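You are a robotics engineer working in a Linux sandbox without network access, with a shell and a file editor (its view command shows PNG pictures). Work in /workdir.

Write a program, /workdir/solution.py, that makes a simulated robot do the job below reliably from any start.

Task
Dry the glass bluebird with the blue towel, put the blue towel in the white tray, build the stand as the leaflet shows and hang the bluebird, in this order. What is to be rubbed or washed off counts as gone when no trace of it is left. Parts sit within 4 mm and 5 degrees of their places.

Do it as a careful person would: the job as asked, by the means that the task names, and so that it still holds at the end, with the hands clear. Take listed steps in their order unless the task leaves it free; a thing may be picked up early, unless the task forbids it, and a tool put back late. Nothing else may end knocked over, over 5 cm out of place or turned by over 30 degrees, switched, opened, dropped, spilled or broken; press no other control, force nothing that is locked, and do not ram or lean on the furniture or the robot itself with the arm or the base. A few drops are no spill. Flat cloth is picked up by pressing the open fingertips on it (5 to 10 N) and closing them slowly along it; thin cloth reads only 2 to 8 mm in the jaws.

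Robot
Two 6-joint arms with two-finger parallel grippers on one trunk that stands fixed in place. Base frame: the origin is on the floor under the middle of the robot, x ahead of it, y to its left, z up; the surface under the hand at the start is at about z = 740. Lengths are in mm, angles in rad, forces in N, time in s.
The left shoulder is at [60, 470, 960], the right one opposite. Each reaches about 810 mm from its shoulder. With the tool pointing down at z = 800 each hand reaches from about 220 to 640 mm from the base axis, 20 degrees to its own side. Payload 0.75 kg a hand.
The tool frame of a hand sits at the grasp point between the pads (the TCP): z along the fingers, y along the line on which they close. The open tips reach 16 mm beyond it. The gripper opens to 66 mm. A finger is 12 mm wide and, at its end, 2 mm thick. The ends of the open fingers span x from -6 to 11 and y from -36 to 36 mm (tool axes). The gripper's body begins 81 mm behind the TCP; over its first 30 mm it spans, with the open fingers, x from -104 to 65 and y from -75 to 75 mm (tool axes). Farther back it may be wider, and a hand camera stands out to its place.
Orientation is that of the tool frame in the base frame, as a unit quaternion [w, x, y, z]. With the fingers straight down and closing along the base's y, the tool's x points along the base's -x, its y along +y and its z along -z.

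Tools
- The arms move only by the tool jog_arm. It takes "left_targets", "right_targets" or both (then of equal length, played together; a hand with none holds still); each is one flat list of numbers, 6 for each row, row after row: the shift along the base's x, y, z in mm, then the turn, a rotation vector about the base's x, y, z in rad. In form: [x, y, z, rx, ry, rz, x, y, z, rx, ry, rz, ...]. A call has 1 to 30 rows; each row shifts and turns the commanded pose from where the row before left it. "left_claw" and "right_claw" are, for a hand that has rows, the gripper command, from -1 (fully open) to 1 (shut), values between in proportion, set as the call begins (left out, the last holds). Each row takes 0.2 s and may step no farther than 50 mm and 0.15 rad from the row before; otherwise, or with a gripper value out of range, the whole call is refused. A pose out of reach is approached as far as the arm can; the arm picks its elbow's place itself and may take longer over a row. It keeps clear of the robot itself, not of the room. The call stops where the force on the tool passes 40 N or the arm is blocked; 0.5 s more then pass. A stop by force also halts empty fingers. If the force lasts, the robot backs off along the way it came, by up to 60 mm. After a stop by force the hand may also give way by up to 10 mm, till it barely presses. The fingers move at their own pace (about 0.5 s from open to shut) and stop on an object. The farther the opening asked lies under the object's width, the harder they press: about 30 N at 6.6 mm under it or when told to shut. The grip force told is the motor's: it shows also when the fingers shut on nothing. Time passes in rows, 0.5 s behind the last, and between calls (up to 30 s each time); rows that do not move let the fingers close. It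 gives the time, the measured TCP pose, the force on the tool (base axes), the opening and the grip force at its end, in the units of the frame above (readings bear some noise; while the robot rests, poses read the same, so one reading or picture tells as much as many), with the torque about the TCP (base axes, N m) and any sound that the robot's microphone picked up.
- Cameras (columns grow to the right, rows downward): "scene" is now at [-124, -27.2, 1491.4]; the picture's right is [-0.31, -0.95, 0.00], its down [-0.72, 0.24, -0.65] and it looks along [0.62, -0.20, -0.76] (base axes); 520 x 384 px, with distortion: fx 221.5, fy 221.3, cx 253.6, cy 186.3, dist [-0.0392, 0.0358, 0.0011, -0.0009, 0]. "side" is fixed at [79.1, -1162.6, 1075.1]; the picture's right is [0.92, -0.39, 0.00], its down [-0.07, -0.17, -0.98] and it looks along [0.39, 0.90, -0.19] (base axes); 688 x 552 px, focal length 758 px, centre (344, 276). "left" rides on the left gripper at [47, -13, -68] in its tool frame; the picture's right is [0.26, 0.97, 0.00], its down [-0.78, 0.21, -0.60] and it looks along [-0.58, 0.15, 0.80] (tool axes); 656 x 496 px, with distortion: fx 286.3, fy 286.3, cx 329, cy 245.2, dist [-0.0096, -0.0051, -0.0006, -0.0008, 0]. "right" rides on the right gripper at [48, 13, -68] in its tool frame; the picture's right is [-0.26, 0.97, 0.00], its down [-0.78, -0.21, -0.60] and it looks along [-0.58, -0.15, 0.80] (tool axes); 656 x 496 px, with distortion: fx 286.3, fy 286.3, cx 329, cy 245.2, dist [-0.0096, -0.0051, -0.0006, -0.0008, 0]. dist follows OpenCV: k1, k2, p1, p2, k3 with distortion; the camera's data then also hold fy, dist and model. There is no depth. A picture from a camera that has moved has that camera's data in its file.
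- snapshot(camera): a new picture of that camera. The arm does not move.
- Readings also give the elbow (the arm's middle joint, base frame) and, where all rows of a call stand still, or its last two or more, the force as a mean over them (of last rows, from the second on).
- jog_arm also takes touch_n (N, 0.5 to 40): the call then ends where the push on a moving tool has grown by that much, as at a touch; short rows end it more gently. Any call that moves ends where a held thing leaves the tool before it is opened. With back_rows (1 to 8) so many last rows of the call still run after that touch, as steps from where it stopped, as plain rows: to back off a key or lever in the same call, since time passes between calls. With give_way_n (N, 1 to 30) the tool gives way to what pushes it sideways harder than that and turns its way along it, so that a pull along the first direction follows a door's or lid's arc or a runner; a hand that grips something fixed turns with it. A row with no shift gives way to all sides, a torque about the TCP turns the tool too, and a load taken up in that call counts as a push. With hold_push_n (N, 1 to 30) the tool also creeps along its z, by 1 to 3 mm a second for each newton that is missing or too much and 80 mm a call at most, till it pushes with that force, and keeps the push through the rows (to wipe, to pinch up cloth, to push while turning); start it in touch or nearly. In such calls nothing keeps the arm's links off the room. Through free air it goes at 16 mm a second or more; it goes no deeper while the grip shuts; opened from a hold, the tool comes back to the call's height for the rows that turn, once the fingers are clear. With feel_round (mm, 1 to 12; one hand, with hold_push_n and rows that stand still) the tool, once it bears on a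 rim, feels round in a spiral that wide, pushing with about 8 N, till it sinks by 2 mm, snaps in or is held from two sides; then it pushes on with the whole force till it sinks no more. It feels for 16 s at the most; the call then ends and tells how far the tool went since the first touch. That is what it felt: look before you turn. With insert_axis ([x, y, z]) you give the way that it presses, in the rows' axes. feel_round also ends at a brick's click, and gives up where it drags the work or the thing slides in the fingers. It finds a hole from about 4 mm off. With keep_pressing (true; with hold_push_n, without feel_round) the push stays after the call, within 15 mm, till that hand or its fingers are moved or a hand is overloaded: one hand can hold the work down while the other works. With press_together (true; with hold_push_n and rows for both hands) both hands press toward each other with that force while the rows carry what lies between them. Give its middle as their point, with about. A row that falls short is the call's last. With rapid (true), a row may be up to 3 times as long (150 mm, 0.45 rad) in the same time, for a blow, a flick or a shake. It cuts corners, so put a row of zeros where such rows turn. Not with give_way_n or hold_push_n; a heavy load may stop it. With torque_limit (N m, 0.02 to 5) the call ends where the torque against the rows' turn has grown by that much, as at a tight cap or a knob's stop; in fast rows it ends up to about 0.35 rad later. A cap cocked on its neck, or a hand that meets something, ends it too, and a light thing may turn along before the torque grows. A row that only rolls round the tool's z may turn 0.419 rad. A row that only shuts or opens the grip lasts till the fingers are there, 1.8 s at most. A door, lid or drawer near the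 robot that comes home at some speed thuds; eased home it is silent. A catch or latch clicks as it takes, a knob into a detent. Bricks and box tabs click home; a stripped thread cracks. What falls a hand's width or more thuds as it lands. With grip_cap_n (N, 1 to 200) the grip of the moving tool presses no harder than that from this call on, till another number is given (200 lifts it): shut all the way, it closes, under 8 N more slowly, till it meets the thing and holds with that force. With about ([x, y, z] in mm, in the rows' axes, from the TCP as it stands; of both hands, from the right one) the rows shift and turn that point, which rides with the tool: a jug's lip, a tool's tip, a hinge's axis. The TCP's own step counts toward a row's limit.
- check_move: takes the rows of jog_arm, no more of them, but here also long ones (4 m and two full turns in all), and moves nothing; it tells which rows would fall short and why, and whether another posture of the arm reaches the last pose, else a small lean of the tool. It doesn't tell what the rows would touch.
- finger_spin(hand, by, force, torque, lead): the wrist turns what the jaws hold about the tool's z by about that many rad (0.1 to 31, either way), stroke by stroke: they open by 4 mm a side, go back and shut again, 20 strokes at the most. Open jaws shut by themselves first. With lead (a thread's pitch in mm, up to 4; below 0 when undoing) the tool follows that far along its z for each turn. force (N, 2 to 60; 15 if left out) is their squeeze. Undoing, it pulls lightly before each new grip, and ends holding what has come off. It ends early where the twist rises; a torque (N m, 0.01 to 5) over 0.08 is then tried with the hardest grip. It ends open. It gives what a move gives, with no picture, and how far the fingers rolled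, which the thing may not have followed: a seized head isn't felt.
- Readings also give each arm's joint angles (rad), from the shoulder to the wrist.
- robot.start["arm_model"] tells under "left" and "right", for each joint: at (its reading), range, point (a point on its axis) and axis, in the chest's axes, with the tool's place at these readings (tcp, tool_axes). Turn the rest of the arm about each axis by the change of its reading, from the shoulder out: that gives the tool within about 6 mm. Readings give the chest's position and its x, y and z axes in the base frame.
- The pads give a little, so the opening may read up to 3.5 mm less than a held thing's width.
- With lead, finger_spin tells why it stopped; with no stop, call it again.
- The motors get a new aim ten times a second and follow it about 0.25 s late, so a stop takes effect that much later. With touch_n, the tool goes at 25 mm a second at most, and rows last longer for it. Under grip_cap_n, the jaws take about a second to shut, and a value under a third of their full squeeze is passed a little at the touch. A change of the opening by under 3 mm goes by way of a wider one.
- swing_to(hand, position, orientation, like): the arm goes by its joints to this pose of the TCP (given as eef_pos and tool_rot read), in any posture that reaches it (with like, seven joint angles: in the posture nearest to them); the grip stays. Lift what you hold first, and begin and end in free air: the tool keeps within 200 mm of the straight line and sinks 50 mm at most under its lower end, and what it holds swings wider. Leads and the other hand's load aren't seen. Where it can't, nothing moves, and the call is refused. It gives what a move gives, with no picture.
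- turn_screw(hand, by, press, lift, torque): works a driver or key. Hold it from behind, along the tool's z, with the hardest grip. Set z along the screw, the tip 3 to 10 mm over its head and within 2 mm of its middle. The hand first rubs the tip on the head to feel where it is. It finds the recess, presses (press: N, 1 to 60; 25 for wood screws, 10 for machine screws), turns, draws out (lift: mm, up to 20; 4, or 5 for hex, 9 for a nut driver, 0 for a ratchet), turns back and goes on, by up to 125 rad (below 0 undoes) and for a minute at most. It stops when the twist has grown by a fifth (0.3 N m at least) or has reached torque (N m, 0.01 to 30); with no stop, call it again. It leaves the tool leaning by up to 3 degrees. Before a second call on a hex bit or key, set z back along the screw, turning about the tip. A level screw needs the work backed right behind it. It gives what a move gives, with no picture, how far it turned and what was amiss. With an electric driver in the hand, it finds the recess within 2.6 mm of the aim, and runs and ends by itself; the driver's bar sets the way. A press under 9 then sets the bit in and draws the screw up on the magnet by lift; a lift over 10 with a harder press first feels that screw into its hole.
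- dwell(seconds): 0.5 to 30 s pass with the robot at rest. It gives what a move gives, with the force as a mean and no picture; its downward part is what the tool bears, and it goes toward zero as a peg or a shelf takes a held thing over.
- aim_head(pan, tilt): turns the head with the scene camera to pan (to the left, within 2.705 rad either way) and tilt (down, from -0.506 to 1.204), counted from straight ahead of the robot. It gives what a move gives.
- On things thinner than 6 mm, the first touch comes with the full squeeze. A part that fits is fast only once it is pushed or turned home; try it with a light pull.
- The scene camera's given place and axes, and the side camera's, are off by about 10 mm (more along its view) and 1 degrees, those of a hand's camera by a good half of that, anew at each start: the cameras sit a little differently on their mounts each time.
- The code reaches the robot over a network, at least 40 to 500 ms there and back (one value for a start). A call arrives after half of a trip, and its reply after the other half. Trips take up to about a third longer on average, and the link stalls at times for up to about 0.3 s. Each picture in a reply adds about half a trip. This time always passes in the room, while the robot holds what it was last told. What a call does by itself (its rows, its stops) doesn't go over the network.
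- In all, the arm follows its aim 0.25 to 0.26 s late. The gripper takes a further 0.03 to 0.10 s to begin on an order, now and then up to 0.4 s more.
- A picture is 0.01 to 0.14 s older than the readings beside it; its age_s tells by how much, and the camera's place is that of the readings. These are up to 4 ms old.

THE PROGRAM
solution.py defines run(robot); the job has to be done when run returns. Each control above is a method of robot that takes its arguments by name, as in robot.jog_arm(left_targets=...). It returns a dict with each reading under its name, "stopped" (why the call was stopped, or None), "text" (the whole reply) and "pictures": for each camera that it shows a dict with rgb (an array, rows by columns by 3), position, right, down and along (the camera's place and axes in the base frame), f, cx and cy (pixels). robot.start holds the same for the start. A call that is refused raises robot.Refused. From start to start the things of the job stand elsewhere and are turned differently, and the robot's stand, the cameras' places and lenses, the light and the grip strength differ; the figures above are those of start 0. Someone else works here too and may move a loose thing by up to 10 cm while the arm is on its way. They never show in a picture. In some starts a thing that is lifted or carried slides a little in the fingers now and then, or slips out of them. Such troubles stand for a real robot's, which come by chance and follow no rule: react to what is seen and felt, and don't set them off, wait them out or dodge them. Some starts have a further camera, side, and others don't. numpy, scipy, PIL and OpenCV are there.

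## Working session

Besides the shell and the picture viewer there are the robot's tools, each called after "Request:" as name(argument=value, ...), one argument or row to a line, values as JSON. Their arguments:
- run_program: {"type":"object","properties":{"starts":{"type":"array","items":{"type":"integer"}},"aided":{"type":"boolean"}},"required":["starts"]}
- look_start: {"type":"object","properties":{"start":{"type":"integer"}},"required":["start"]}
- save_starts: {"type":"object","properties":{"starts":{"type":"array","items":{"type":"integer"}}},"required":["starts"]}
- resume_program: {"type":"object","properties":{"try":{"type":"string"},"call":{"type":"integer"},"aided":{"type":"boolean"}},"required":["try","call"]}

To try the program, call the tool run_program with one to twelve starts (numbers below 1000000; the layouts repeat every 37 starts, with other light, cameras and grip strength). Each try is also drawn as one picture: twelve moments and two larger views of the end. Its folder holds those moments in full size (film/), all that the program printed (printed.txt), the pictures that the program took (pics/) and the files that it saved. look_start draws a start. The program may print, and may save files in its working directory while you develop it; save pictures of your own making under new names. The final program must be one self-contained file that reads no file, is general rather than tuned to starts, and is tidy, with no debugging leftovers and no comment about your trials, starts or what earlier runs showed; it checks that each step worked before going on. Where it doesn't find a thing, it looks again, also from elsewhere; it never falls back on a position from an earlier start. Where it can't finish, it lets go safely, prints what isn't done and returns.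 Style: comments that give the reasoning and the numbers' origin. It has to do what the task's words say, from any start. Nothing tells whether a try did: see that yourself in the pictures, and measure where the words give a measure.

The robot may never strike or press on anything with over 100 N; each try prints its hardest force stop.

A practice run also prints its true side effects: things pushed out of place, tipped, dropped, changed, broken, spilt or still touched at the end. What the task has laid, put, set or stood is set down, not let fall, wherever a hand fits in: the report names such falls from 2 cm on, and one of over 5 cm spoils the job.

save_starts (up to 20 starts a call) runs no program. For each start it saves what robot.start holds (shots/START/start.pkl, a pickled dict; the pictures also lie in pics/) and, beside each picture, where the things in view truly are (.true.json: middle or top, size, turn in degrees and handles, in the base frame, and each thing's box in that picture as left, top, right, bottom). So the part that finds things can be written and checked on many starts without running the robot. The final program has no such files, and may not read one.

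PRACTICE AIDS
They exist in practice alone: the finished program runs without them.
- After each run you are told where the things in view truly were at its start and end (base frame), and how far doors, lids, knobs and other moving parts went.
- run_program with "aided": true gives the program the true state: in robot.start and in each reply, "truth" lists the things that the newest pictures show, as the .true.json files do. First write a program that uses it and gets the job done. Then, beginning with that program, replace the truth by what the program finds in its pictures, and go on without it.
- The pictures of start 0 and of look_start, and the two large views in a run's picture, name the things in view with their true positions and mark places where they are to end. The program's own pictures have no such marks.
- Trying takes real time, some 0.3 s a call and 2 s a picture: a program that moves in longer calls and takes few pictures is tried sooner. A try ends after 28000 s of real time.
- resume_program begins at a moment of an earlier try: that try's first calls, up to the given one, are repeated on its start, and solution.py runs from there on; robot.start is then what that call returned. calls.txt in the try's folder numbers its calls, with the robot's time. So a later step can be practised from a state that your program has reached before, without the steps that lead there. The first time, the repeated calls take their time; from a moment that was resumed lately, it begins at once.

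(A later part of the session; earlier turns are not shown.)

```bash
cd /workdir && cat src/d_things.py src/e_belief.py
```

```text
# ----------------------------------------------------------------------------------------------
# How the things can be held. A grasp is the tool's pose in the thing's frame.
# ----------------------------------------------------------------------------------------------
PAD_X = 3.5         # the middle of the pads, along the tool's x


def degrees(*a):
    return np.radians(np.arange(*a))


def leaning(tilt, toward, down=-EZ):
    return np.cos(tilt) * down + np.sin(tilt) * toward


class Grasps:
    """Each entry: the point between the pads, the line on which they close, the way the fingers
    point, how far the tips reach past that point, the thing's width there, and a cost. That gives
    two holds. With slants the open hand may also come askew, which reaches farther; the pads then
    square the thing up as they close. poses are all ways to come, hold tells what each leads to."""

    def __init__(self, entries, slants=(), play=16.0):
        holds, about_holds, poses, about_poses = [], [], [], []
        for point, closing, way, depth, width, cost in entries:
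            for y in (unit(closing), -unit(closing)):
                R = np.column_stack([np.cross(y, way), y, way])
                for lean, twist, back in ((0, 0, 0), *slants):
                    S = R @ about(0, lean) @ about(2, twist)
                    slant = np.hypot(lean, twist)
                    poses.append(pose(point - S @ (PAD_X, 0, 16 - depth + back), S))
                    about_poses.append((len(holds), slant, cost + (1.5 + 3 * slant + 0.3 * back if slant else 0)))
                holds.append(poses[-1 - len(slants)])
                about_holds.append((width, cost))
        self.holds, self.poses, self.play = np.array(holds), np.array(poses), play
        self.widths, self.hold_costs = np.array(about_holds).T
        hold, self.slants, self.costs = np.array(about_poses).T
        self.hold = hold.astype(int)


SLANTS = [(*np.radians((lean, twist)), back) for lean in (-26, -13, 0, 13, 26) for twist in (-20, 0, 20) for back in (0, 2.5) if lean or twist]


def rod_grasps():
    """A little above the middle; the shallow ones are for a rod that lies on the table."""
    return Grasps([(vec(0, 0, 110), heading(a + np.pi / 2), leaning(tilt, heading(a)), depth, 9.5, 0.4 * abs(tilt - 1.3) + cost)
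                   for a in degrees(0, 360, 15) for tilt, depth, cost in
                   [(tilt, 10, 0) for tilt in degrees(45, 106, 15)] + [(tilt, 3.5 - 5.5 * abs(np.cos(tilt)), 1.5) for tilt in degrees(60, 106, 15)]])


def bar_grasps():
    return Grasps([(vec(x, 0, 0), np.cross(down, EX), leaning(tilt, EX, down), 4.5 - 1.5 * abs(tilt), 15.6, 0.5 * abs(tilt) + abs(x) / 60 + abs(down[1]))
                   for tilt in degrees(-60, 61, 12) for x in (-40, 0, 40) for down in (EZ, -EZ, EY, -EY)], SLANTS)


def hook_grasps():
    """By the cube's two free sides; else by its front and back, with the tips stopping 2.5 mm short
    of the wire's axis; else, only to move it, by the peg."""
    sides = [(vec(0, 0, 8), EX, leaning(tilt, EY), 4, 13.6, 0.3 * abs(tilt)) for tilt in degrees(-180, 180, 12)]
    front = [(WIRE[0] * EZ, EY, leaning(tilt, EX), -2.5, 13.6, 0.8 + 0.25 * (10 - abs(6.7 * np.sin(tilt)) - abs(1.05 + 7.25 * np.cos(tilt))))
             for tilt in degrees(-180, 180, 12)]
    peg = [(vec(0, 0, -11), closing, leaning(tilt, np.cross(closing, EZ), EZ), 3, 5.8, 1.5) for closing in (EX, EY) for tilt in degrees(-96, 97, 12)]
    return Grasps(sides + front + peg, SLANTS, 14.0)


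def bird_grasps():
    """Across the tail's root: one pad in the notch behind it (x = -7), one on the belly (x = 36.5)."""
    return Grasps([(vec(14.7, -29, 2.5), EX, leaning(tilt, EY), 1.5 - 2 * abs(tilt), 43.5, 2 * abs(tilt)) for tilt in degrees(-30, 31, 10)], play=10.0)


def base_grasps():
    """The slab is too wide for the jaws, so the base is held by a socket; the tips stay 2.5 mm off the slab."""
    return Grasps([(vec(x, 0, 29), heading(a + np.pi / 2), leaning(tilt, heading(a)), (6 - 5 * np.sin(tilt)) / np.cos(tilt), 2 * SOCKET_RADIUS, 0.5 * tilt)
                   for x in (-SOCKET_X, SOCKET_X) for a in degrees(0, 360, 15) for tilt in degrees(0, 46, 15)])


def towel_grasps():
    """In its middle, with the lower corner of the fingertips 4 mm over what it lies on."""
    return Grasps([(vec(0, 0, 4 + 5 * np.sin(tilt)), heading(a + np.pi / 2), leaning(tilt, heading(a)), 0, 2, 1.5 * tilt + 0.2 * abs(np.sin(a)))
                   for a in degrees(0, 360, 15) for tilt in degrees(0, 41, 10)], play=64.0)


# ----------------------------------------------------------------------------------------------
# What the things look like from afar: groups of points that should show a colour class, or not
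# ----------------------------------------------------------------------------------------------
def grid(xs, ys, z):
    return np.array([(x, y, z) for x in xs for y in ys], float)


def border(x0, x1, y0, y1, z, step):
    corners = np.array([(x0, y0, z), (x1, y0, z), (x1, y1, z), (x0, y1, z)], float)
    return np.vstack([spaced(a, b, step) for a, b in zip(corners, np.roll(corners, -1, 0))])


def ring(centre, radius, n):
    return np.array([centre + radius * heading(a) for a in np.arange(n) * 2 * np.pi / n])


def pane_middles(contrast):
    return np.array([0.35 * corners[k] + 0.65 * corners.mean(0) for c, corners in PANES if c is contrast for k in (0, len(corners) // 2)])


def on_sheet(points):
    return at(SHEET_FRAME, points[:, [0, 2, 1]])


SHEET_FRAME = pose(R=about(0, -np.arctan2(LEAFLET_TOP[1], LEAFLET_TOP[2])))
LOOKS = {
    "base": [("warm", grid(range(-28, 29, 14), (-35, -27), SLAB_TOP)), ("dark", border(-92, 92, -17, 38, SLAB_TOP, 22)),
             ("warm", np.vstack([ring(vec(x, 0, SOCKET_TOP), 7, 6) for x in (-SOCKET_X, SOCKET_X)])),
             ("not dark", border(-116, 116, -61, 61, 10, 24))],
    "upright": [("brass", spaced(vec(0, 0, 0), vec(0, 0, ROD_LENGTH), 10)),
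                ("not brass", np.vstack([spaced(vec(0, y, 0), vec(0, y, ROD_LENGTH), 30) for y in (-13, 13)]))],
    "holder": [("warm", border(-13, 120, -9, 9, 30, 16)), ("not warm", border(-38, 145, -36, 36, 18, 20)),
               *[("warm", spaced(vec(x, 0, 60), vec(x, 0, 180), 15)) for x in HOLDER_HOLES]],
    "bar": [("warm", border(-86, 86, -4, 4, 4, 12)), ("not warm", border(-103, 103, -21, 21, 0, 14))],
    "cube": [("brass", np.vstack([np.zeros(3), ring(0, 4.5, 6)])), ("not brass", ring(0, 19, 14))],
    "bird": [("navy", pane_middles(BLUE)), ("warm", pane_middles(WARM)), ("not dark", pane_middles(BRIGHT)),
             ("not navy", border(-62, 56, -90, 78, BIRD_FACE, 24))],
    "tray": [("white", grid(range(-75, 76, 25), range(-60, 61, 24), 5)), ("not white", border(-108, 108, -96, 96, 12, 22))],
    "leaflet": [("dark", on_sheet(grid(range(70, 181, 22), (50, 92), 0))), ("dark", on_sheet(spaced(vec(-68, 54, 0), vec(10, 34, 0), 12))),
                ("white", on_sheet(border(-195, 195, 14, 285, 0, 25))), ("white", on_sheet(grid((-98, 34), range(20, 121, 20), 0))),
                ("not white", np.vstack([grid(range(-200, 201, 40), (-18,), 0), grid((-232, 232), range(-5, 36, 10), 0)]))],
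}


class Kind:
    """rests: the ways it may lie on the table. twins: the poses that look much the same from afar.
    covers: the solids whose colours might be taken for another thing's."""

    def __init__(self, edges=(), solids=(), grasps=None, rests=(np.eye(4),), twins=(), covers=slice(None)):
        self.edges, self.solids, self.grasps, self.rests, self.twins = edges, solids, grasps, np.array(rests), (np.eye(4), *twins)
        self.covers = solids[covers]
        self.balls = np.vstack([np.zeros((0, 4))] + [box.balls() for box in solids])
        self.corners = np.vstack([np.zeros((0, 3))] + [at(box.frame, box.half * list(itertools.product((-1, 1), repeat=3))) for box in solids])


# The hook lies as an arch on its peg and wire (leaning by 32 degrees), on a side, on its back or on its head.
HOOK_RESTS = [pose((0, 0, 16.8), about(0, 0.56)), pose((0, 0, 6.9), about(1, np.pi / 2)), pose((0, 0, 6.9), about(1, -np.pi / 2)),
              pose((0, 0, 6.9), about(0, -np.pi / 2)), pose((0, 0, CUBE), about(0, np.pi))]
KINDS = {
    "base": Kind(BASE, [Box((-100, -45, 0), (100, 45, SLAB_TOP)), Box((-36, -41, 19), (36, -21, 21))]
                 + [Box((x - 9.7, -9.7, SLAB_TOP), (x + 9.7, 9.7, SOCKET_TOP)) for x in (-SOCKET_X, SOCKET_X)], base_grasps(), covers=slice(1, None)),
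    "upright": Kind(ROD, [Box((-4.5, -4.5, z), (4.5, 4.5, z + ROD_LENGTH / 2)) for z in (0, ROD_LENGTH / 2)], rod_grasps(),
                    [pose((-ROD_LENGTH / 2, 0, 4.7), about(1, np.pi / 2))], [pose((0, 0, ROD_LENGTH), about(0, np.pi))]),
    "holder": Kind(HOLDER, [Box((-19, -16, 0), (126, 16, HOLDER_TOP))]),
    "bar": Kind(BAR, [Box((x, -8, -8), (x + 90, 8, 8)) for x in (-90, 0)], bar_grasps(), [pose((0, 0, BAR_HALF))], [pose(R=about(0, np.pi / 2))]),
    "hook": Kind(HOOK, [Box((-6.7, -6.7, 0), (6.7, 6.7, CUBE)), Box((-3, -3, -PEG), (3, 3, 0)), Box((-1.5, -43, 0), (1.5, -6.7, 7.5))],
                 hook_grasps(), HOOK_RESTS),
    "bird": Kind(BIRD, [Box((-53, -12, 0), (47, 36, 5)), Box((-8, 36, 0), (22, 66, 5)), Box((-7, 66, 1), (6, 82, 4)),
                        Box((-3, -46, 0), (33, -12, 5)), Box((-25, -82, 0), (33, -46, 5))], bird_grasps(), [pose((0, 0, BLOCK_TOP)), np.eye(4)]),
    "block": Kind(BLOCK, [Box((-39, -70, 0), (39, 56, BLOCK_TOP))]),
    "tray": Kind(TRAY, [Box((-96, -83, 0), (96, 83, 4))] + [Box((x - 5, -83, 0), (x + 5, 83, 24)) for x in (-91, 91)]
                 + [Box((-96, y - 5, 0), (96, y + 5, 24)) for y in (-78, 78)], twins=[pose(R=about(2, np.pi / 2))], covers=slice(0)),
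    "towel": Kind((), [Box((-75, -85, 0), (75, 85, 20))], towel_grasps(), covers=slice(0)),
    "leaflet": Kind(LEAFLET, [Box((-LEAFLET_HALF, -3, 0), (LEAFLET_HALF, 60, norm(LEAFLET_TOP)), SHEET_FRAME)]),
}
KINDS.update({"finger%+d" % s: Kind(FINGERS[s]) for s in (-1, 1)})


# The parts' places in the base's frame, in the leaflet's order. An upright sinks 30 mm into its
# socket, the bar rests on the uprights' shoulders and the hook points to the name plate's side.
RODS = ("first upright", "second upright")
SEAT = 4.0
BAR_HEIGHT = SEAT + ROD_SHOULDER + BAR_HALF
PARTS = {RODS[0]: pose((-SOCKET_X, 0, SEAT)), RODS[1]: pose((SOCKET_X, 0, SEAT)), "bar": pose((0, 0, BAR_HEIGHT)),
         "hook": pose((0, 0, BAR_HEIGHT + BAR_HALF))}
RING_DROP = 4.9     # the ring is 12 mm wide inside and the wire 2.2 mm thick
# How things sit in one another: the pose, its spread (from the play in the joint) and the parent.
SEATS = {**{rod: (PARTS[rod], vec(0.2, 0.2, 0.2, 0.012, 0.012, 0.001), "base") for rod in RODS},
         "bar": (PARTS["bar"], vec(2, 2, 0.7, 0.02, 0.005, 0.02), "base"),
         "hook": (pose((0, 0, BAR_HALF)), vec(0.3, 0.3, 0.5, 0.03, 0.03, 0.05), "bar"),
         "bird": (pose(WIRE[2] - RING_DROP * EZ, about(0, np.pi / 2)) @ pose(-RING), spread_about(vec(1.5, 1.5, 1, 0.08, 0.08, 0.2), -RING[1] * EZ), "hook")}
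STORED = {rod: (pose((x, 0, HOLDER_FLOOR)), vec(0.7, 0.7, 0.3, 0.012, 0.012, 0.001), "holder") for rod, x in zip(RODS, HOLDER_HOLES[::-1])}


def kind_of(name):
    return KINDS[name.split()[-1]]

# ----------------------------------------------------------------------------------------------
# What is known. One Kalman filter holds the errors of both arms and of the cameras' mounts along
# with the poses of the things, so every picture of a known thing also calibrates the arm.
# ----------------------------------------------------------------------------------------------
# An arm's error: six joint offsets, the shift (3) and lean (2) of its foot, the hand's sag and the
# shoulder's. The spreads cover the 2 to 6 degrees and few millimetres that the readings may be off.
ARM_ERROR = vec(0, -0.004, 0, 0, 0, 0, 0, 0, -2, 0, 0, -0.005, 0)
ARM_SPREAD = vec(0.025, 0.012, 0.012, 0.05, 0.025, 0.04, 3, 3, 3, 0.006, 0.006, 0.002, 0.004)
# What that leaves unexplained at one posture; it fades as the arm moves on.
SLACK_SPREAD = vec(0.5, 0.5, 0.5, 0.003, 0.003, 0.003)
MOUNT_SPREAD = vec(6, 6, 6, 0.008, 0.008, 0.008)
# The part of one fit's error that more edge points would not average away.
FIT_FLOOR = vec(0.12, 0.12, 0.12, 0.0015, 0.0015, 0.0015)
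FOUND_SPREAD = vec(3, 3, 3, 0.05, 0.05, 0.03)       # of a pose that a search gives
BLOOM = 0.35        # px by which blur may shift all edges of a thing outward or inward


def bent_arm(side, q, error):
    """The true tool pose for read joints q; q or error may be an array."""
    e = np.asarray(error, float)
    q = q + e[..., :6]
    q[..., 1] += e[..., 12] * np.sin(q[..., 1] + UPPER_KINK)
    T = forward(side, q)[0]
    lean = about(0, e[..., 9]) @ about(1, e[..., 10])
    p = (lean @ (T[..., :3, 3] - SHOULDER[side])[..., None])[..., 0] + SHOULDER[side] + e[..., 6:9]
    sag = e[..., 11:12] * np.cross(T[..., :3, 2] - 0.16 * T[..., :3, 0], -EZ)
    return pose(p, about(0, sag[..., 0]) @ about(1, sag[..., 1]) @ lean @ T[..., :3, :3])


class Belief:
    def __init__(self):
        self.value, self.slot, self.parent, self.joints = {}, {}, {}, {}
        self.P = np.zeros((0, 0))

    def put(self, name, value, spread, parent=None):
        """Sets a vector or a pose (in the parent's frame) anew. spread may be a covariance."""
        cov = np.diag(np.square(spread)) if np.ndim(spread) == 1 else spread
        if name not in self.slot:
            self.slot[name] = slice(len(self.P), len(self.P) + len(cov))
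            self.P = np.pad(self.P, (0, len(cov)))
        s = self.slot[name]
        self.P[s, :], self.P[:, s] = 0, 0
        self.P[s, s] = cov
        self.value[name], self.parent[name] = np.array(value, float), parent

    def attach(self, name, parent):
        """From now on the thing moves with parent (None: it stays put). What is known of it is kept."""
        J = self.jacobian(name) if parent is None else self.relative(name, parent)
        outer = np.eye(4) if parent is None else self[parent]
        change = np.eye(len(self.P))
        change[self.slot[name]] = np.kron(np.eye(2), outer[:3, :3].T) @ J
        self.value[name], self.parent[name], self.P = inv(outer) @ self[name], parent, change @ self.P @ change.T

    def loosen(self, name, spread):
        s = self.slot[name]
        self.P[s, s] += np.diag(np.square(spread)) if np.ndim(spread) == 1 else spread

    def doubt(self, name):
        return np.sqrt(np.diag(self.P)[self.slot[name]])

    def move_arm(self, side, q):
        way = norm((q - self.joints.get(side, q)) * vec(1, 1, 1, 0.5, 0.5, 0.3))
        self.joints[side] = q
        if way > 1e-4:
            keep, s = np.exp(-0.05 - way / 0.4), self.slot[side + " slack"]
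            self.value[side + " slack"] = keep * self.value[side + " slack"]
            self.P[s, :] *= keep
            self.P[:, s] *= keep
            self.P[s, s] += np.diag(SLACK_SPREAD ** 2) * (1 - keep ** 2)

    def tool_at(self, side, q, value=None):
        value = value or self.value
        T, slack = bent_arm(side, q, value[side]), value[side + " slack"]
        return pose(T[..., :3, 3] + slack[:3], turn(slack[3:]) @ T[..., :3, :3])

    def __getitem__(self, name):
        return self.frame(name, self.value)

    def frame(self, name, value):
        if name in SHOULDER:
            return self.tool_at(name, self.joints[name], value)
        return value[name] if self.parent[name] is None else self.frame(self.parent[name], value) @ value[name]

    def jacobian(self, name):
        """How a frame is nudged (base axes, about its origin) by a change of the state."""
        J = np.zeros((6, len(self.P)))
        if name in SHOULDER:
            steps = np.vstack([0 * ARM_SPREAD, np.diag(0.01 * ARM_SPREAD)])
            T = bent_arm(name, self.joints[name], self.value[name] + steps)
            d = np.c_[T[1:, :3, 3] - T[0, :3, 3], turn_of(T[1:, :3, :3] @ T[0, :3, :3].T)]
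            J[:, self.slot[name]] = d.T / (0.01 * ARM_SPREAD)
            J[:, self.slot[name + " slack"]] = np.eye(6)
        elif self.parent[name] is None:
            J[:, self.slot[name]] = np.eye(6)
        else:
            outer = self[self.parent[name]]
            J = carried_to(self.jacobian(self.parent[name]), self[name][:3, 3] - outer[:3, 3])
            J[:, self.slot[name]] += np.kron(np.eye(2), outer[:3, :3])
        return J

    def relative(self, name, other):
        """How name is nudged as seen from other."""
        return self.jacobian(name) - carried_to(self.jacobian(other), self[name][:3, 3] - self[other][:3, 3])

    def between(self, name, point, other):
        """The covariance (base axes) of a point of one thing as seen from another."""
        J = carried_to(self.relative(name, other), self[name][:3, :3] @ point)[:3]
        return J @ self.P @ J.T

    def changed(self, step):
        return {name: nudged(v, step[self.slot[name]]) if v.ndim == 2 else v + step[self.slot[name]]
                for name, v in self.value.items()}

    def measure(self, H, miss, spread):
        """Takes in that H @ (change of the state) should be miss."""
        H = np.atleast_2d(H)
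        gain = self.P @ H.T @ np.linalg.inv(H @ self.P @ H.T + np.diag(np.square(np.atleast_1d(spread))))
        self.value = self.changed(gain @ np.atleast_1d(miss))
        self.P -= gain @ H @ self.P
        self.P = (self.P + self.P.T) / 2

    def fit(self, views, names, blockers=(), tries=1, rng=None, found=None):
        """Fits the named things' outlines to the views, from the present guess (or from where a
        search has found the first thing) and from tries - 1 draws about it. Returns the best Fit;
        nothing changes until it is accepted."""
        pairs = [(view, k) for view in views for k in range(len(names))]
        H = np.vstack([self.relative(names[k], view.name) for view, k in pairs])
        first, P, best = np.zeros(len(self.P)), self.P, None
        if found is not None:
            gain = P @ H[:6].T @ np.linalg.inv(H[:6] @ P @ H[:6].T + np.diag(FOUND_SPREAD ** 2))
            first, P = gain @ gap_between(self[names[0]], found), P - gain @ H[:6] @ P
        for attempt in range(tries):
            start = first
            if attempt:
                w, v = np.linalg.eigh(P)
                start = first + 1.2 * v @ (np.sqrt(np.maximum(w, 0)) * rng.normal(size=len(w)))
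            fit = Fit(self, pairs, list(names) + list(blockers), H, start, H @ P @ H.T)
            if best is None or fit.score > best.score:
                best = fit
            if best.share > 0.9 and best.surprise < 12:
                break
        return best

    def state(self):
        return dict(self.value), dict(self.slot), dict(self.parent), self.P.copy()

    def restore(self, state):
        self.value, self.slot, self.parent, self.P = dict(state[0]), dict(state[1]), dict(state[2]), state[3].copy()

    def accept(self, fit):
        self.value = self.changed(fit.step)
        self.P -= fit.gain @ fit.H @ self.P
        self.P = (self.P + self.P.T) / 2


class Fit:
    """An iterated Kalman update on edge points, sought within an ever smaller reach."""

    def __init__(self, belief, pairs, names, H, step, doubt):
        self.H, self.step, self.gain = H, step, np.zeros(H.T.shape)
        self.count = self.matched = 0
        self.share, self.surprise, self.score, self.parts = 0.0, 0.0, -1e9, {}
        PH = belief.P @ H.T
        S, size = H @ PH, len(H)
        reach = None
        while True:
            value = belief.changed(self.step)
            things = [(kind_of(n).edges, belief.frame(n, value)) for n in names]
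            seen = []
            for i, (view, k) in enumerate(pairs):
                camera, T = belief.frame(view.name, value), things[k][1]
                rows = visible_outline(view, camera, things, k)
                if len(rows) > 3:
                    seen.append((slice(6 * i, 6 * i + 6), view, camera, T, rows, names[k]))
            if not seen:
                return
            if reach is None:           # begin as wide as the outline may be off
                wide = [np.sqrt(np.mean(np.sum((G @ doubt[s, s]) * G, 1))) for s, view, camera, T, rows, _ in seen
                        for G in [self.slopes(view, camera, T, rows, n) for n in np.eye(2)]]
                reach = float(np.clip(3 * max(wide), 4, 24))
            terms = []
            for s, view, camera, T, rows, name in seen:
                edge, normal, strength = find_edges(view, camera, T, rows, reach)
                miss = ((edge - view.pixel(at(T, rows[:, :3]), camera)) * normal).sum(1)
                terms.append((s, self.slopes(view, camera, T, rows, normal), miss, np.clip(strength / 0.04 - 0.25, 0, 1), name))
            now = after = H @ self.step
            for scale in (1.0, 0.5, 0.3, 0.25):
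                N, pull = np.zeros((size, size)), np.zeros(size)
                for s, G, miss, trust, _ in terms:
                    w = trust / (1 + ((miss - G @ (after - now)[s]) / (scale * reach)) ** 2) ** 2 / (0.3 + 0.25 * reach) ** 2
                    GW = (G - w @ G / (w.sum() + BLOOM ** -2)).T * w       # a bloom of the whole outline tells nothing
                    soften = np.linalg.inv(np.eye(6) + GW @ G * FIT_FLOOR ** 2)
                    N[s, s], pull[s] = soften @ GW @ G, soften @ GW @ (miss + G @ now[s])
                damp = np.linalg.inv(np.eye(size) + N @ S)
                after = S @ damp @ pull
            self.step, self.gain = PH @ damp @ pull, PH @ damp @ N
            if reach == 2:
                break
            reach = max(2, reach * 0.72)
        self.surprise = float(after @ damp @ pull)       # chi-square of the change
        for s, G, miss, trust, name in terms:
            good = int(((trust > 0.3) & (np.abs(miss - G @ (after - now)[s]) < 1.0)).sum())
            self.parts[name] = np.add(self.parts.get(name, 0), (good, len(miss)))
        self.matched, self.count = np.sum(list(self.parts.values()), 0)
        self.share = self.matched / self.count
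        self.score = self.matched - 0.5 * (self.count - self.matched) - 0.3 * self.surprise

    @staticmethod
    def slopes(view, camera, T, rows, normal):
        """Pixels along the normals for each nudge of the thing."""
        points = at(T, rows[:, :3])
        here = view.pixel(points, camera)
        g = np.stack([((view.pixel(points + 0.05 * e, camera) - here) * normal).sum(1) for e in np.eye(3)], 1) / 0.05
        return np.hstack([g, np.cross(points - T[:3, 3], g)])
```

```bash
cd /workdir && cat src/f_arm.py src/d_models.py
```

```text
# ----------------------------------------------------------------------------------------------
# The arms. All poses given to an Arm are true ones; it turns them into commands.
# ----------------------------------------------------------------------------------------------
# A joint stays put until its command leads by the edge of a friction band: LAG_WIDTH to either
# side of a middle that gravity shifts by LAG_SAG for each 300 mm of the joint's lever. Both were
# measured in slow steps to and fro; they differ by a third from one start to another.
LAG_WIDTH = vec(0.002, 0.011, 0.006, 0.002, 0.003, 0.002)
LAG_SAG = vec(0, 0.011, 0.005, 0.012, 0.004, 0)
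LAG_LOCAL = vec(0.0015, 0.004, 0.003, 0.003, 0.003, 0.002)      # what that leaves open at one posture
SEEN_STEP = vec(0.0011, 0.0011, 0.0013, 0.003, 0.002, 0.004)    # a smaller change is lost in the encoders' steps


def arm_jacobian(side, q):
    T = forward(side, q + 1e-4 * np.vstack([np.zeros(6), np.eye(6)]))[0]
    return np.c_[T[1:, :3, 3] - T[0, :3, 3], turn_of(T[1:, :3, :3] @ T[0, :3, :3].T)].T / 1e-4


class Lag:
    """A Kalman filter on how far the commands lead the joints. Its state: the error of the tracked
    command (the robot never tells it), then for each joint the sag, the width and both edges' rest."""

    def __init__(self, side):
        self.side = side
        self.x = np.r_[np.zeros(6), LAG_SAG, LAG_WIDTH, np.zeros(12)]
        self.P = np.diag(np.r_[np.zeros(6), 0.3 * LAG_SAG, 0.3 * LAG_WIDTH, LAG_LOCAL, LAG_LOCAL] ** 2)

    def lose_command(self):
        self.P[:6], self.P[:, :6] = 0, 0
        self.P[:6, :6] = np.diag(loose(4.0, 0.012) ** 2)

    def rows(self, q, push):
        J = arm_jacobian(self.side, q)
        frame = np.eye(6)
        frame[3:, 3:] = forward(self.side, q)[0][:3, :3]
        return np.hstack([-np.linalg.solve(J, frame)] + [np.diag(d) for d in (J[2] / 300, push, (1 + push) / 2, (1 - push) / 2)])

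    def lead(self, q, push):
        return self.rows(q, push) @ self.x

    def learn(self, q, push, lead, which, way):
        """Takes in the leads of the joints that slid; returns the tracked command's correction."""
        keep = np.exp(-0.02 - way / 0.4)
        self.x[18:] *= keep
        self.P[18:] *= keep
        self.P[:, 18:] *= keep
        self.P[18:, 18:] += np.diag(np.tile(LAG_LOCAL, 2) ** 2) * (1 - keep ** 2)
        H = self.rows(q, push)[which]
        noise = (0.5 * SEEN_STEP + min(way, 0.3) * 0.008)[which]        # a fast joint coasts into its band
        gain = self.P @ H.T @ np.linalg.inv(H @ self.P @ H.T + np.diag(noise ** 2))
        self.x += gain @ np.clip(lead[which] - H @ self.x, -0.04, 0.04)
        self.P -= gain @ H @ self.P
        error, self.x[:6] = self.x[:6].copy(), 0
        return error


class Arm:
    def __init__(self, rig, side):
        self.rig, self.side, self.belief = rig, side, rig.belief
        self.held, self.least_gap, self.grey = None, 0.0, None
        self.way_on, self.way_back = [], []         # tool poses that it is about to pass, and that lead out of touch
        self.lens = View(rig.last["pictures"][side])
        self.told_mount = inv(self.reading()) @ self.lens.told
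        self.lag = Lag(side)
        self.belief.put(side, ARM_ERROR, ARM_SPREAD)
        self.belief.put(side + " slack", np.zeros(6), SLACK_SPREAD)
        self.belief.put(side + " camera", self.told_mount, MOUNT_SPREAD, side)
        self.belief.move_arm(side, inverse(side, self.reading()))
        self.guess_command()

    def guess_command(self):
        q, self.push = self.belief.joints[self.side], np.zeros(6)
        self.command = forward(self.side, q + self.lag.lead(q, self.push))[0]
        self.lag.lose_command()

    def value(self, name):
        return self.rig.last[self.side + "_" + name]

    def reading(self):
        w, x, y, z = self.value("tool_rot")
        return pose(self.value("eef_pos"), Rotation.from_quat([x, y, z, w]).as_matrix())

    @property
    def tool(self):
        return self.belief[self.side]

    @property
    def opening(self):
        return max(float(self.value("finger_gap")), 0.0)

    def read_joints(self, T):
        """The joint readings at which the tool truly stands at T (any array of poses)."""
        want = inverse(self.side, T)
        q = want - self.belief.value[self.side][:6]
        for _ in range(3):
            q = q + np.nan_to_num(want - inverse(self.side, self.belief.tool_at(self.side, q)))
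        return q

    @property
    def other(self):
        return self.rig.right if self.side == "left" else self.rig.left

    @property
    def posture(self):
        return inverse(self.side, self.tool)

    def balls(self, q, opening=None, load=True):
        T, elbow, wrist = forward(self.side, q)
        own = [finger_balls(self.opening if opening is None else opening), palm_balls(self.side)]
        if load and self.held:
            own.append(moved_balls(self.belief.value[self.held], kind_of(self.held).balls))
        return np.concatenate([moved_balls(T, np.vstack(own)), link_balls(self.side, elbow, wrist)], -2)

    def room(self, q, ignore=(), opening=None, load=True):
        """The least gap to anything, the other arm included, for any array of true postures."""
        mine = self.balls(np.nan_to_num(q), opening, load)
        least = clearance(mine, self.rig.obstacles(ignore))
        if "other arm" not in ignore:
            theirs = self.other.balls(inverse(self.other.side, np.array([self.other.tool, *self.other.way_on]))).reshape(-1, 4)
            theirs = theirs[np.isfinite(theirs).all(1)]
            flat_ = mine.reshape(-1, 4)
            square = (flat_[:, :3] ** 2).sum(1)[:, None] + (theirs[:, :3] ** 2).sum(1) - 2 * flat_[:, :3] @ theirs[:, :3].T
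            gaps = (np.sqrt(np.maximum(square, 0)) - theirs[:, 3]).min(1) - flat_[:, 3]
            least = np.minimum(least, gaps.reshape(mine.shape[:-1]).min(-1) - 8)
        return least

    def strain(self, T, opening, ignore=(), slack=0.0):
        """A cost for each of an array of tool poses: it grows toward the joints' limits and toward
        things near the fingers or the arm, and is infinite where the empty hand cannot be."""
        q = inverse(self.side, T)
        bend, palm = joint_room(q) + 0.02 * slack, palm_balls(self.side)
        cost, ok = np.full(bend.shape, np.inf), bend > 0.03
        ok &= (T[..., 2, :3] @ palm[:, :3].T + T[..., 2, 3:] - palm[:, 3]).min(-1) > TABLE
        if ok.any():
            _, first, again = np.unique(np.round(q[ok], 4), axis=0, return_index=True, return_inverse=True)
            balls, n = self.balls(q[ok][first], opening, load=False), 2 * len(FINGER_BALLS)
            boxes = self.rig.obstacles(ignore)
            fingers, rest = (clearance(part, boxes)[again.ravel()] + slack for part in (balls[:, :n], balls[:, n:]))
            cost[ok] = np.where((fingers > 0) & (rest > 3), 0.25 / (bend[ok] + 0.1) + 1 / (np.abs(fingers) + 0.7) + 8 / (np.abs(rest) + 3), np.inf)
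        return cost

    def send(self, commands, **options):
        """Plays commanded poses. It is a trouble if the arm is stopped or loses what it holds."""
        for k in range(0, len(commands), 30):
            rows = []
            for T in commands[k:k + 30]:
                rows += [float(x) for x in gap_between(self.command, T)]
                self.command = T
            try:
                reply = self.rig.call("jog_arm", **{self.side + "_targets": rows}, **options)
                stopped = reply["stopped"] or ("out of reach" if "out of reach" in reply["text"] else None)
            except self.rig.robot.Refused as refusal:
                stopped = str(refusal)
            if stopped or "hold_push_n" in options:
                self.guess_command()
            self.rig.check_grips()
            if stopped and "feel_round" not in options:
                raise Trouble("the %s arm was stopped: %s" % (self.side, stopped))

    def follow(self, poses):
        """Moves through true poses, one to a row. Each joint's command leads by what friction will
        hold back, and a first row takes that up where a joint turns round."""
        before = self.belief.joints[self.side]
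        q = np.vstack([before, self.read_joints(np.array(poses))])
        if not np.isfinite(q).all():
            raise Trouble("a pose is out of the %s arm's reach" % self.side)
        commands, anchor, moved = [], before.copy(), np.zeros(6)
        for k in range(1, len(q)):
            ahead = q[min(k + 1, len(q) - 1)] - anchor
            moves = np.abs(ahead) > SEEN_STEP
            push = np.where(moves, np.sign(ahead), self.push if k > 1 else 0)
            anchor = np.where(moves, q[k], anchor)
            if k == 1 and np.any(push * (push - self.push)):
                commands.append(q[0] + self.lag.lead(q[0], push))
            moved = np.where(push == self.push, moved, 0) + q[k] - q[k - 1]
            self.push = push
            commands.append(q[k] + self.lag.lead(q[k], push))
        commands += commands[-1:]
        rows, last = [], self.command
        for T in forward(self.side, np.array(commands))[0]:
            d = gap_between(last, T)
            n = int(max(norm(d[:3]) / 49, norm(d[3:]) / 0.148)) + 1
            rows += [nudged(last, d * (k + 1) / n) for k in range(n)]
            last = T
        self.send(rows)
        if not self.rig.touching:
            now = self.belief.joints[self.side]
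            short = (q[-1] - now) * self.push
            told = (moved * self.push - short > 0.5 * SEEN_STEP) | (short > SEEN_STEP)
            error = self.lag.learn(now, self.push, commands[-1] - now, told & (self.push != 0), norm(q[-1] - before))
            self.command = pose(self.command[:3, 3] + error[:3], self.command[:3, :3] @ turn(error[3:]))

    def line(self, *poses, speed=40.0):
        """In straight lines through the poses, at about that many mm a second."""
        rows = []
        for start, end in zip((self.tool, *poses), poses):
            d = gap_between(start, end)
            n = int(max(norm(d[:3]), 150 * norm(d[3:])) / (0.2 * speed)) + 1
            rows += [nudged(start, d * (k + 1) / n) for k in range(n)]
        self.follow(rows)

    def miss(self, T, point=(0, 0, 0)):
        """How far a point of the tool frame is from where it would be at T."""
        return norm(at(self.tool, point) - at(T, point))

    def settle(self, T, tolerance=0.8, point=(0, 0, 0)):
        for _ in range(3):
            self.line(T, speed=25)
            if self.miss(T, point) < tolerance:
                break

    def travel(self, T, margin=20.0, speed=180.0):
        """To T through free air; tells whether there was a way."""
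        start, goal = self.posture, inverse(self.side, T)
        if joint_room(goal) < -0.05:
            return False
        ends = np.array([start, goal])
        tight, places = self.room(ends) - 1.5, forward(self.side, ends)[0][:, :3, 3]
        if tight[1] < -1.5:
            return False

        def free(q):        # the margin may be less near an end that has less room itself
            far = np.linalg.norm(forward(self.side, q)[0][:, None, :3, 3] - places, axis=-1)
            return self.room(q) > np.minimum(margin, (tight + 0.15 * far).min(1))

        path = find_path(start, goal, free, self.rig.rng)
        if path is None:
            return False
        dense = forward(self.side, np.vstack([np.linspace(a, b, int(norm(b - a) / 0.01) + 2)[1:] for a, b in zip(path, path[1:])]))[0]
        steps = np.maximum(np.linalg.norm(np.diff(dense[:, :3, 3], axis=0), axis=1),
                           300 * np.linalg.norm(np.diff(dense[:, :3, :3], axis=0), axis=(1, 2)) / np.sqrt(2))
        way = np.r_[0, np.cumsum(steps)]
        n = int(way[-1] / (0.2 * speed)) + 3
        share = np.arange(1, n + 1) / n
        share -= np.sin(2 * np.pi * share) / (2 * np.pi) * min(1.0, 3.0 / n + 0.15)    # ease in and out
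        self.way_back = []
        self.follow(dense[np.minimum(np.searchsorted(way, share * way[-1] - 1e-6), len(dense) - 1)])
        return True

    def jaws(self, opening):
        self.send([self.command], **{self.side + "_claw": float(np.clip(1 - opening / 33.0, -1, 1))})

    def look(self):
        view = View(self.rig.robot.snapshot(camera=self.side)["pictures"][self.side])
        self.belief.move_arm(self.side, inverse(self.side, view.told @ inv(self.told_mount)))
        view.name, view.camera = self.side + " camera", self.belief[self.side + " camera"]
        view.hidden = finger_mask(view, self.belief.value[view.name], self.opening)
        view.arms = self.other.balls(self.other.posture, load=False)
        if self.grey is None:       # the first look is at the table, and the exposure never changes
            self.grey = view.table_colour()
        view.balance(self.grey)
        return view

# ----------------------------------------------------------------------------------------------
# The things, measured in close pictures from the hands
# ----------------------------------------------------------------------------------------------
def finger_model(s):
    def across(a, b):
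        return sorted((s * a, s * b))
    return [Prism((-13.8, 16.0, *across(3.5, 17.4), -20), (-1.15, 8.75, *across(0, 1.8), 16), DARK, 1.5, [(2, 0)])]


FINGERS = {s: finger_model(s) for s in (-1, 1)}
# The hump at a finger's root, as corners of its hull; it only serves to mask the picture.
FINGER_HUMP = np.array([(x, y, z) for x in (-18.5, 20.5) for y, z in ((4, -26), (19, -26), (29, -36), (33, -46), (28, -62), (4, -62))], float)


def finger_mask(view, mount, opening):
    mask = np.zeros((view.height, view.width), np.uint8)
    for s in (-1, 1):
        for corners in (FINGERS[s][0].corners, FINGER_HUMP * (1, s, 1)):
            hull = cv2.convexHull(view.pixel(corners + (0, s * opening / 2, 0), mount).astype(np.float32))
            cv2.fillConvexPoly(mask, np.round(hull).astype(np.int32), 1)
    return cv2.dilate(mask, np.ones((7, 7), np.uint8)) > 0


# The base: origin under its middle, x along it, the name plate toward -y.
SLAB_TOP, SOCKET_TOP, SOCKET_X, SOCKET_RADIUS = 20.5, 34.0, 75.5, 9.7
BASE = [cuboid((-100, -45, 0), (100, 45, SLAB_TOP), DARK, 5.0, [(2, 0)]), rectangle((0, -31, SLAB_TOP + 0.3), 35.4, 9.25, GLOW, 3.0)]
for _x in (-SOCKET_X, SOCKET_X):
    BASE += [Cylinder((_x, 0, SLAB_TOP), (_x, 0, SOCKET_TOP), SOCKET_RADIUS, None),
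             circle((_x, 0, SOCKET_TOP), SOCKET_RADIUS, GLOW), circle((_x, 0, SOCKET_TOP), 4.86, HOLE, n=12)]


# An upright: origin in its foot, z along it. Soft edges make brass look 0.3 mm thinner than it is.
ROD_LENGTH, ROD_SHOULDER = 206.0, 186.5
ROD = [Cylinder((0, 0, 30), (0, 0, 0), 4.4, YELLOW, 2.0, rim=True),
       Cylinder((0, 0, 30), (0, 0, ROD_SHOULDER), 4.4, YELLOW, 5.0, rim=True),
       Cylinder((0, 0, ROD_SHOULDER), (0, 0, 203.5), 2.55, YELLOW, 2.0),
       Cylinder((0, 0, 203.5), (0, 0, ROD_LENGTH), 2.55, YELLOW, 1.0, tip=1.2, rim=True)]

# Their holder: origin under the first hole, x along it. The third hole is empty.
HOLDER_TOP, HOLDER_FLOOR, HOLDER_HOLES = 36.5, 4.0, (0.0, 50.0)
HOLDER = [cuboid((-18.5, -15.7, 0), (125.5, 15.7, HOLDER_TOP), WARM, 5.0, [(2, 0)]), circle((106, 0, HOLDER_TOP), 3.7, HOLE, n=10)]

# The bar: origin in its middle, x along it, the holes along z. It is the same either way up.
BAR_HALF = 8.0
BAR = [cuboid((-90.2, -7.7, -7.7), (90.2, 7.7, 7.7), WARM)]
for _up in (-1, 1):
    BAR += [circle((x, 0, _up * BAR_HALF), 3.3, HOLE, _up, 10) for x in (-SOCKET_X, SOCKET_X)]
    BAR += [rectangle((0, 0, _up * BAR_HALF), 3.3, 3.3, HOLE, 2.0, _up)]

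# The hook: origin under the middle of its cube, the peg toward -z, the wire toward -y.
CUBE, PEG = 14.5, 19.3
WIRE = np.array([(0, -6.7, 6.2), (0, -20, 6.2), (0, -30.3, 1.4), (0, -42, 6.6)])
HOOK = [cuboid((-6.7, -6.7, 0), (6.7, 6.7, CUBE), YELLOW, 2.0, rounding=1.5),
        cuboid((-2.8, -2.8, 2.8 - PEG), (2.8, 2.8, 0), YELLOW, 2.0, [(2, 0), (2, 1)]),
        Prism((-1.6, 1.6, -1.6, 1.6, -PEG), (-2.8, 2.8, -2.8, 2.8, 2.8 - PEG), YELLOW, 1.5, [(2, 1)])]
HOOK += [Cylinder(a, b, 1.1, YELLOW, 2.0) for a, b in zip(WIRE, WIRE[1:])]

# The bird: origin under its middle as it lies, the ring toward +y, the beak toward +x. The panes
# were traced on a picture rectified to its face, each counter-clockwise.
BIRD_FACE, RING = 3.5, vec(-0.5, 75.0, 2.5)
PANES = [(BLUE, (-1.4, 65.2, -4.4, 57, -4.6, 43.7, -2.8, 37.9, 4, 27.2, 13.6, 23.4, 23.2, 14.7, 22, 22.8, 12.4, 38.6, 3.7, 48.8)),
         (BLUE, (-52.7, 33.3, -51.5, 23.9, -44.4, 16.6, -28.2, 13.6, -15, 15.2, -17.4, 22.4, -29.9, 23.5, -41.2, 26.6)),
         (BLUE, (-44.2, 12.5, -42.3, 6.5, -35.6, 0.9, -24.3, -1.1, -2, 3, -13, 11.5, -25.7, 10.3)),
         (BLUE, (-14.2, 22.9, -7.9, 11.1, 0.7, 5.5, 7.3, 11.2, 19.4, 12.5, 11.7, 21.2, -1.2, 24.1)),
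         (BLUE, (22.6, 8.8, 10.6, 9.1, 3.8, 3.8, 4.9, -3, 10.6, -10.2, 17.7, -3.5)),
         (BLUE, (-21.9, -5.1, -18, -9.3, -10.5, -11.6, 0.4, -6, 0.9, 0.9)),
         (BLUE, (-11.9, -14.9, -6, -18.8, 1.6, -16, 8.2, -11.5, 3.1, -7.9)),
         (BLUE, (-2.6, -31.4, -10, -41, -18.9, -57.9, -23.5, -71.7, -22.2, -80.3, -12.8, -74.8, -11.7, -55.8, -7.9, -48, -1.2, -41.8)),
         (BLUE, (-1.4, -44.9, -6, -50.7, -9.2, -59.5, -9.1, -74.4, -2.8, -74.4, 0.7, -70, -1, -62.7)),
         (BLUE, (33.9, 14.5, 38.7, 4.6, 46.2, 2.6, 44.9, 8, 39.8, 14)),
         (WARM, (30.9, 12.7, 25.6, 8.4, 23.4, -1.1, 16.5, -9.2, 25.2, -9, 32.4, -12.9, 35.7, -7.3, 41.4, -1.3, 36.2, 3)),
         (WARM, (2, -45.1, 2.6, -60.5, 8.3, -63.3, 16.3, -63.6, 24.2, -60.1, 30.3, -56.1, 16.4, -45.8)),
         (TEAL, (31.4, -25.2, 12.4, -38.4, 31.7, -52.9, 33.2, -44.3, 33.7, -29.8)),
         (BRIGHT, (-0.3, -27.6, 1.9, -36.4, 10.1, -35.2, 20.6, -29.7, 29.2, -21.2, 30.9, -15.1, 19, -11.5, 11.3, -13.1, 2.5, -20.1))]
PANES = [(contrast, np.c_[np.reshape(xy, (-1, 2)), np.full(len(xy) // 2, BIRD_FACE)]) for contrast, xy in PANES]
BIRD = [Mark(corners, EZ, contrast, 4.0) for contrast, corners in PANES]
BIRD += [Mark(corners[::-1] - 2 * EZ, -EZ, contrast, 4.0) for contrast, corners in PANES]      # the same from behind

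# The padded block that the bird lies on, in the bird's own axes.
BLOCK_TOP = 45.0
BLOCK = [cuboid((-39, -70, 0), (39, 56, BLOCK_TOP), None)]

# The tray: the outside of its rim, with corners of 15 mm radius.
TRAY_HALF, TRAY_TOP = vec(95.6, 83.0), 22.0
TRAY = [Mark([(*(np.sign(heading(a + np.pi / 4)[:2]) * (TRAY_HALF - 15) + 15 * heading(a + b)[:2]), TRAY_TOP)
              for a in np.arange(4) * np.pi / 2 for b in np.linspace(0, np.pi / 2, 4)], EZ, BRIGHT, 8.0)]

# The leaflet: a sheet of 420 x 300 mm that leans back; origin under its front edge, x along that.
LEAFLET_HALF, LEAFLET_TOP = 210.5, vec(0, 148, 267)
LEAFLET_SHEET = np.array([vec(-LEAFLET_HALF, 0, 4), vec(LEAFLET_HALF, 0, 4), LEAFLET_TOP + LEAFLET_HALF * EX, LEAFLET_TOP - LEAFLET_HALF * EX])
LEAFLET = [Mark(LEAFLET_SHEET, unit(np.cross(EX, LEAFLET_TOP)), BRIGHT, 14.0)]
```

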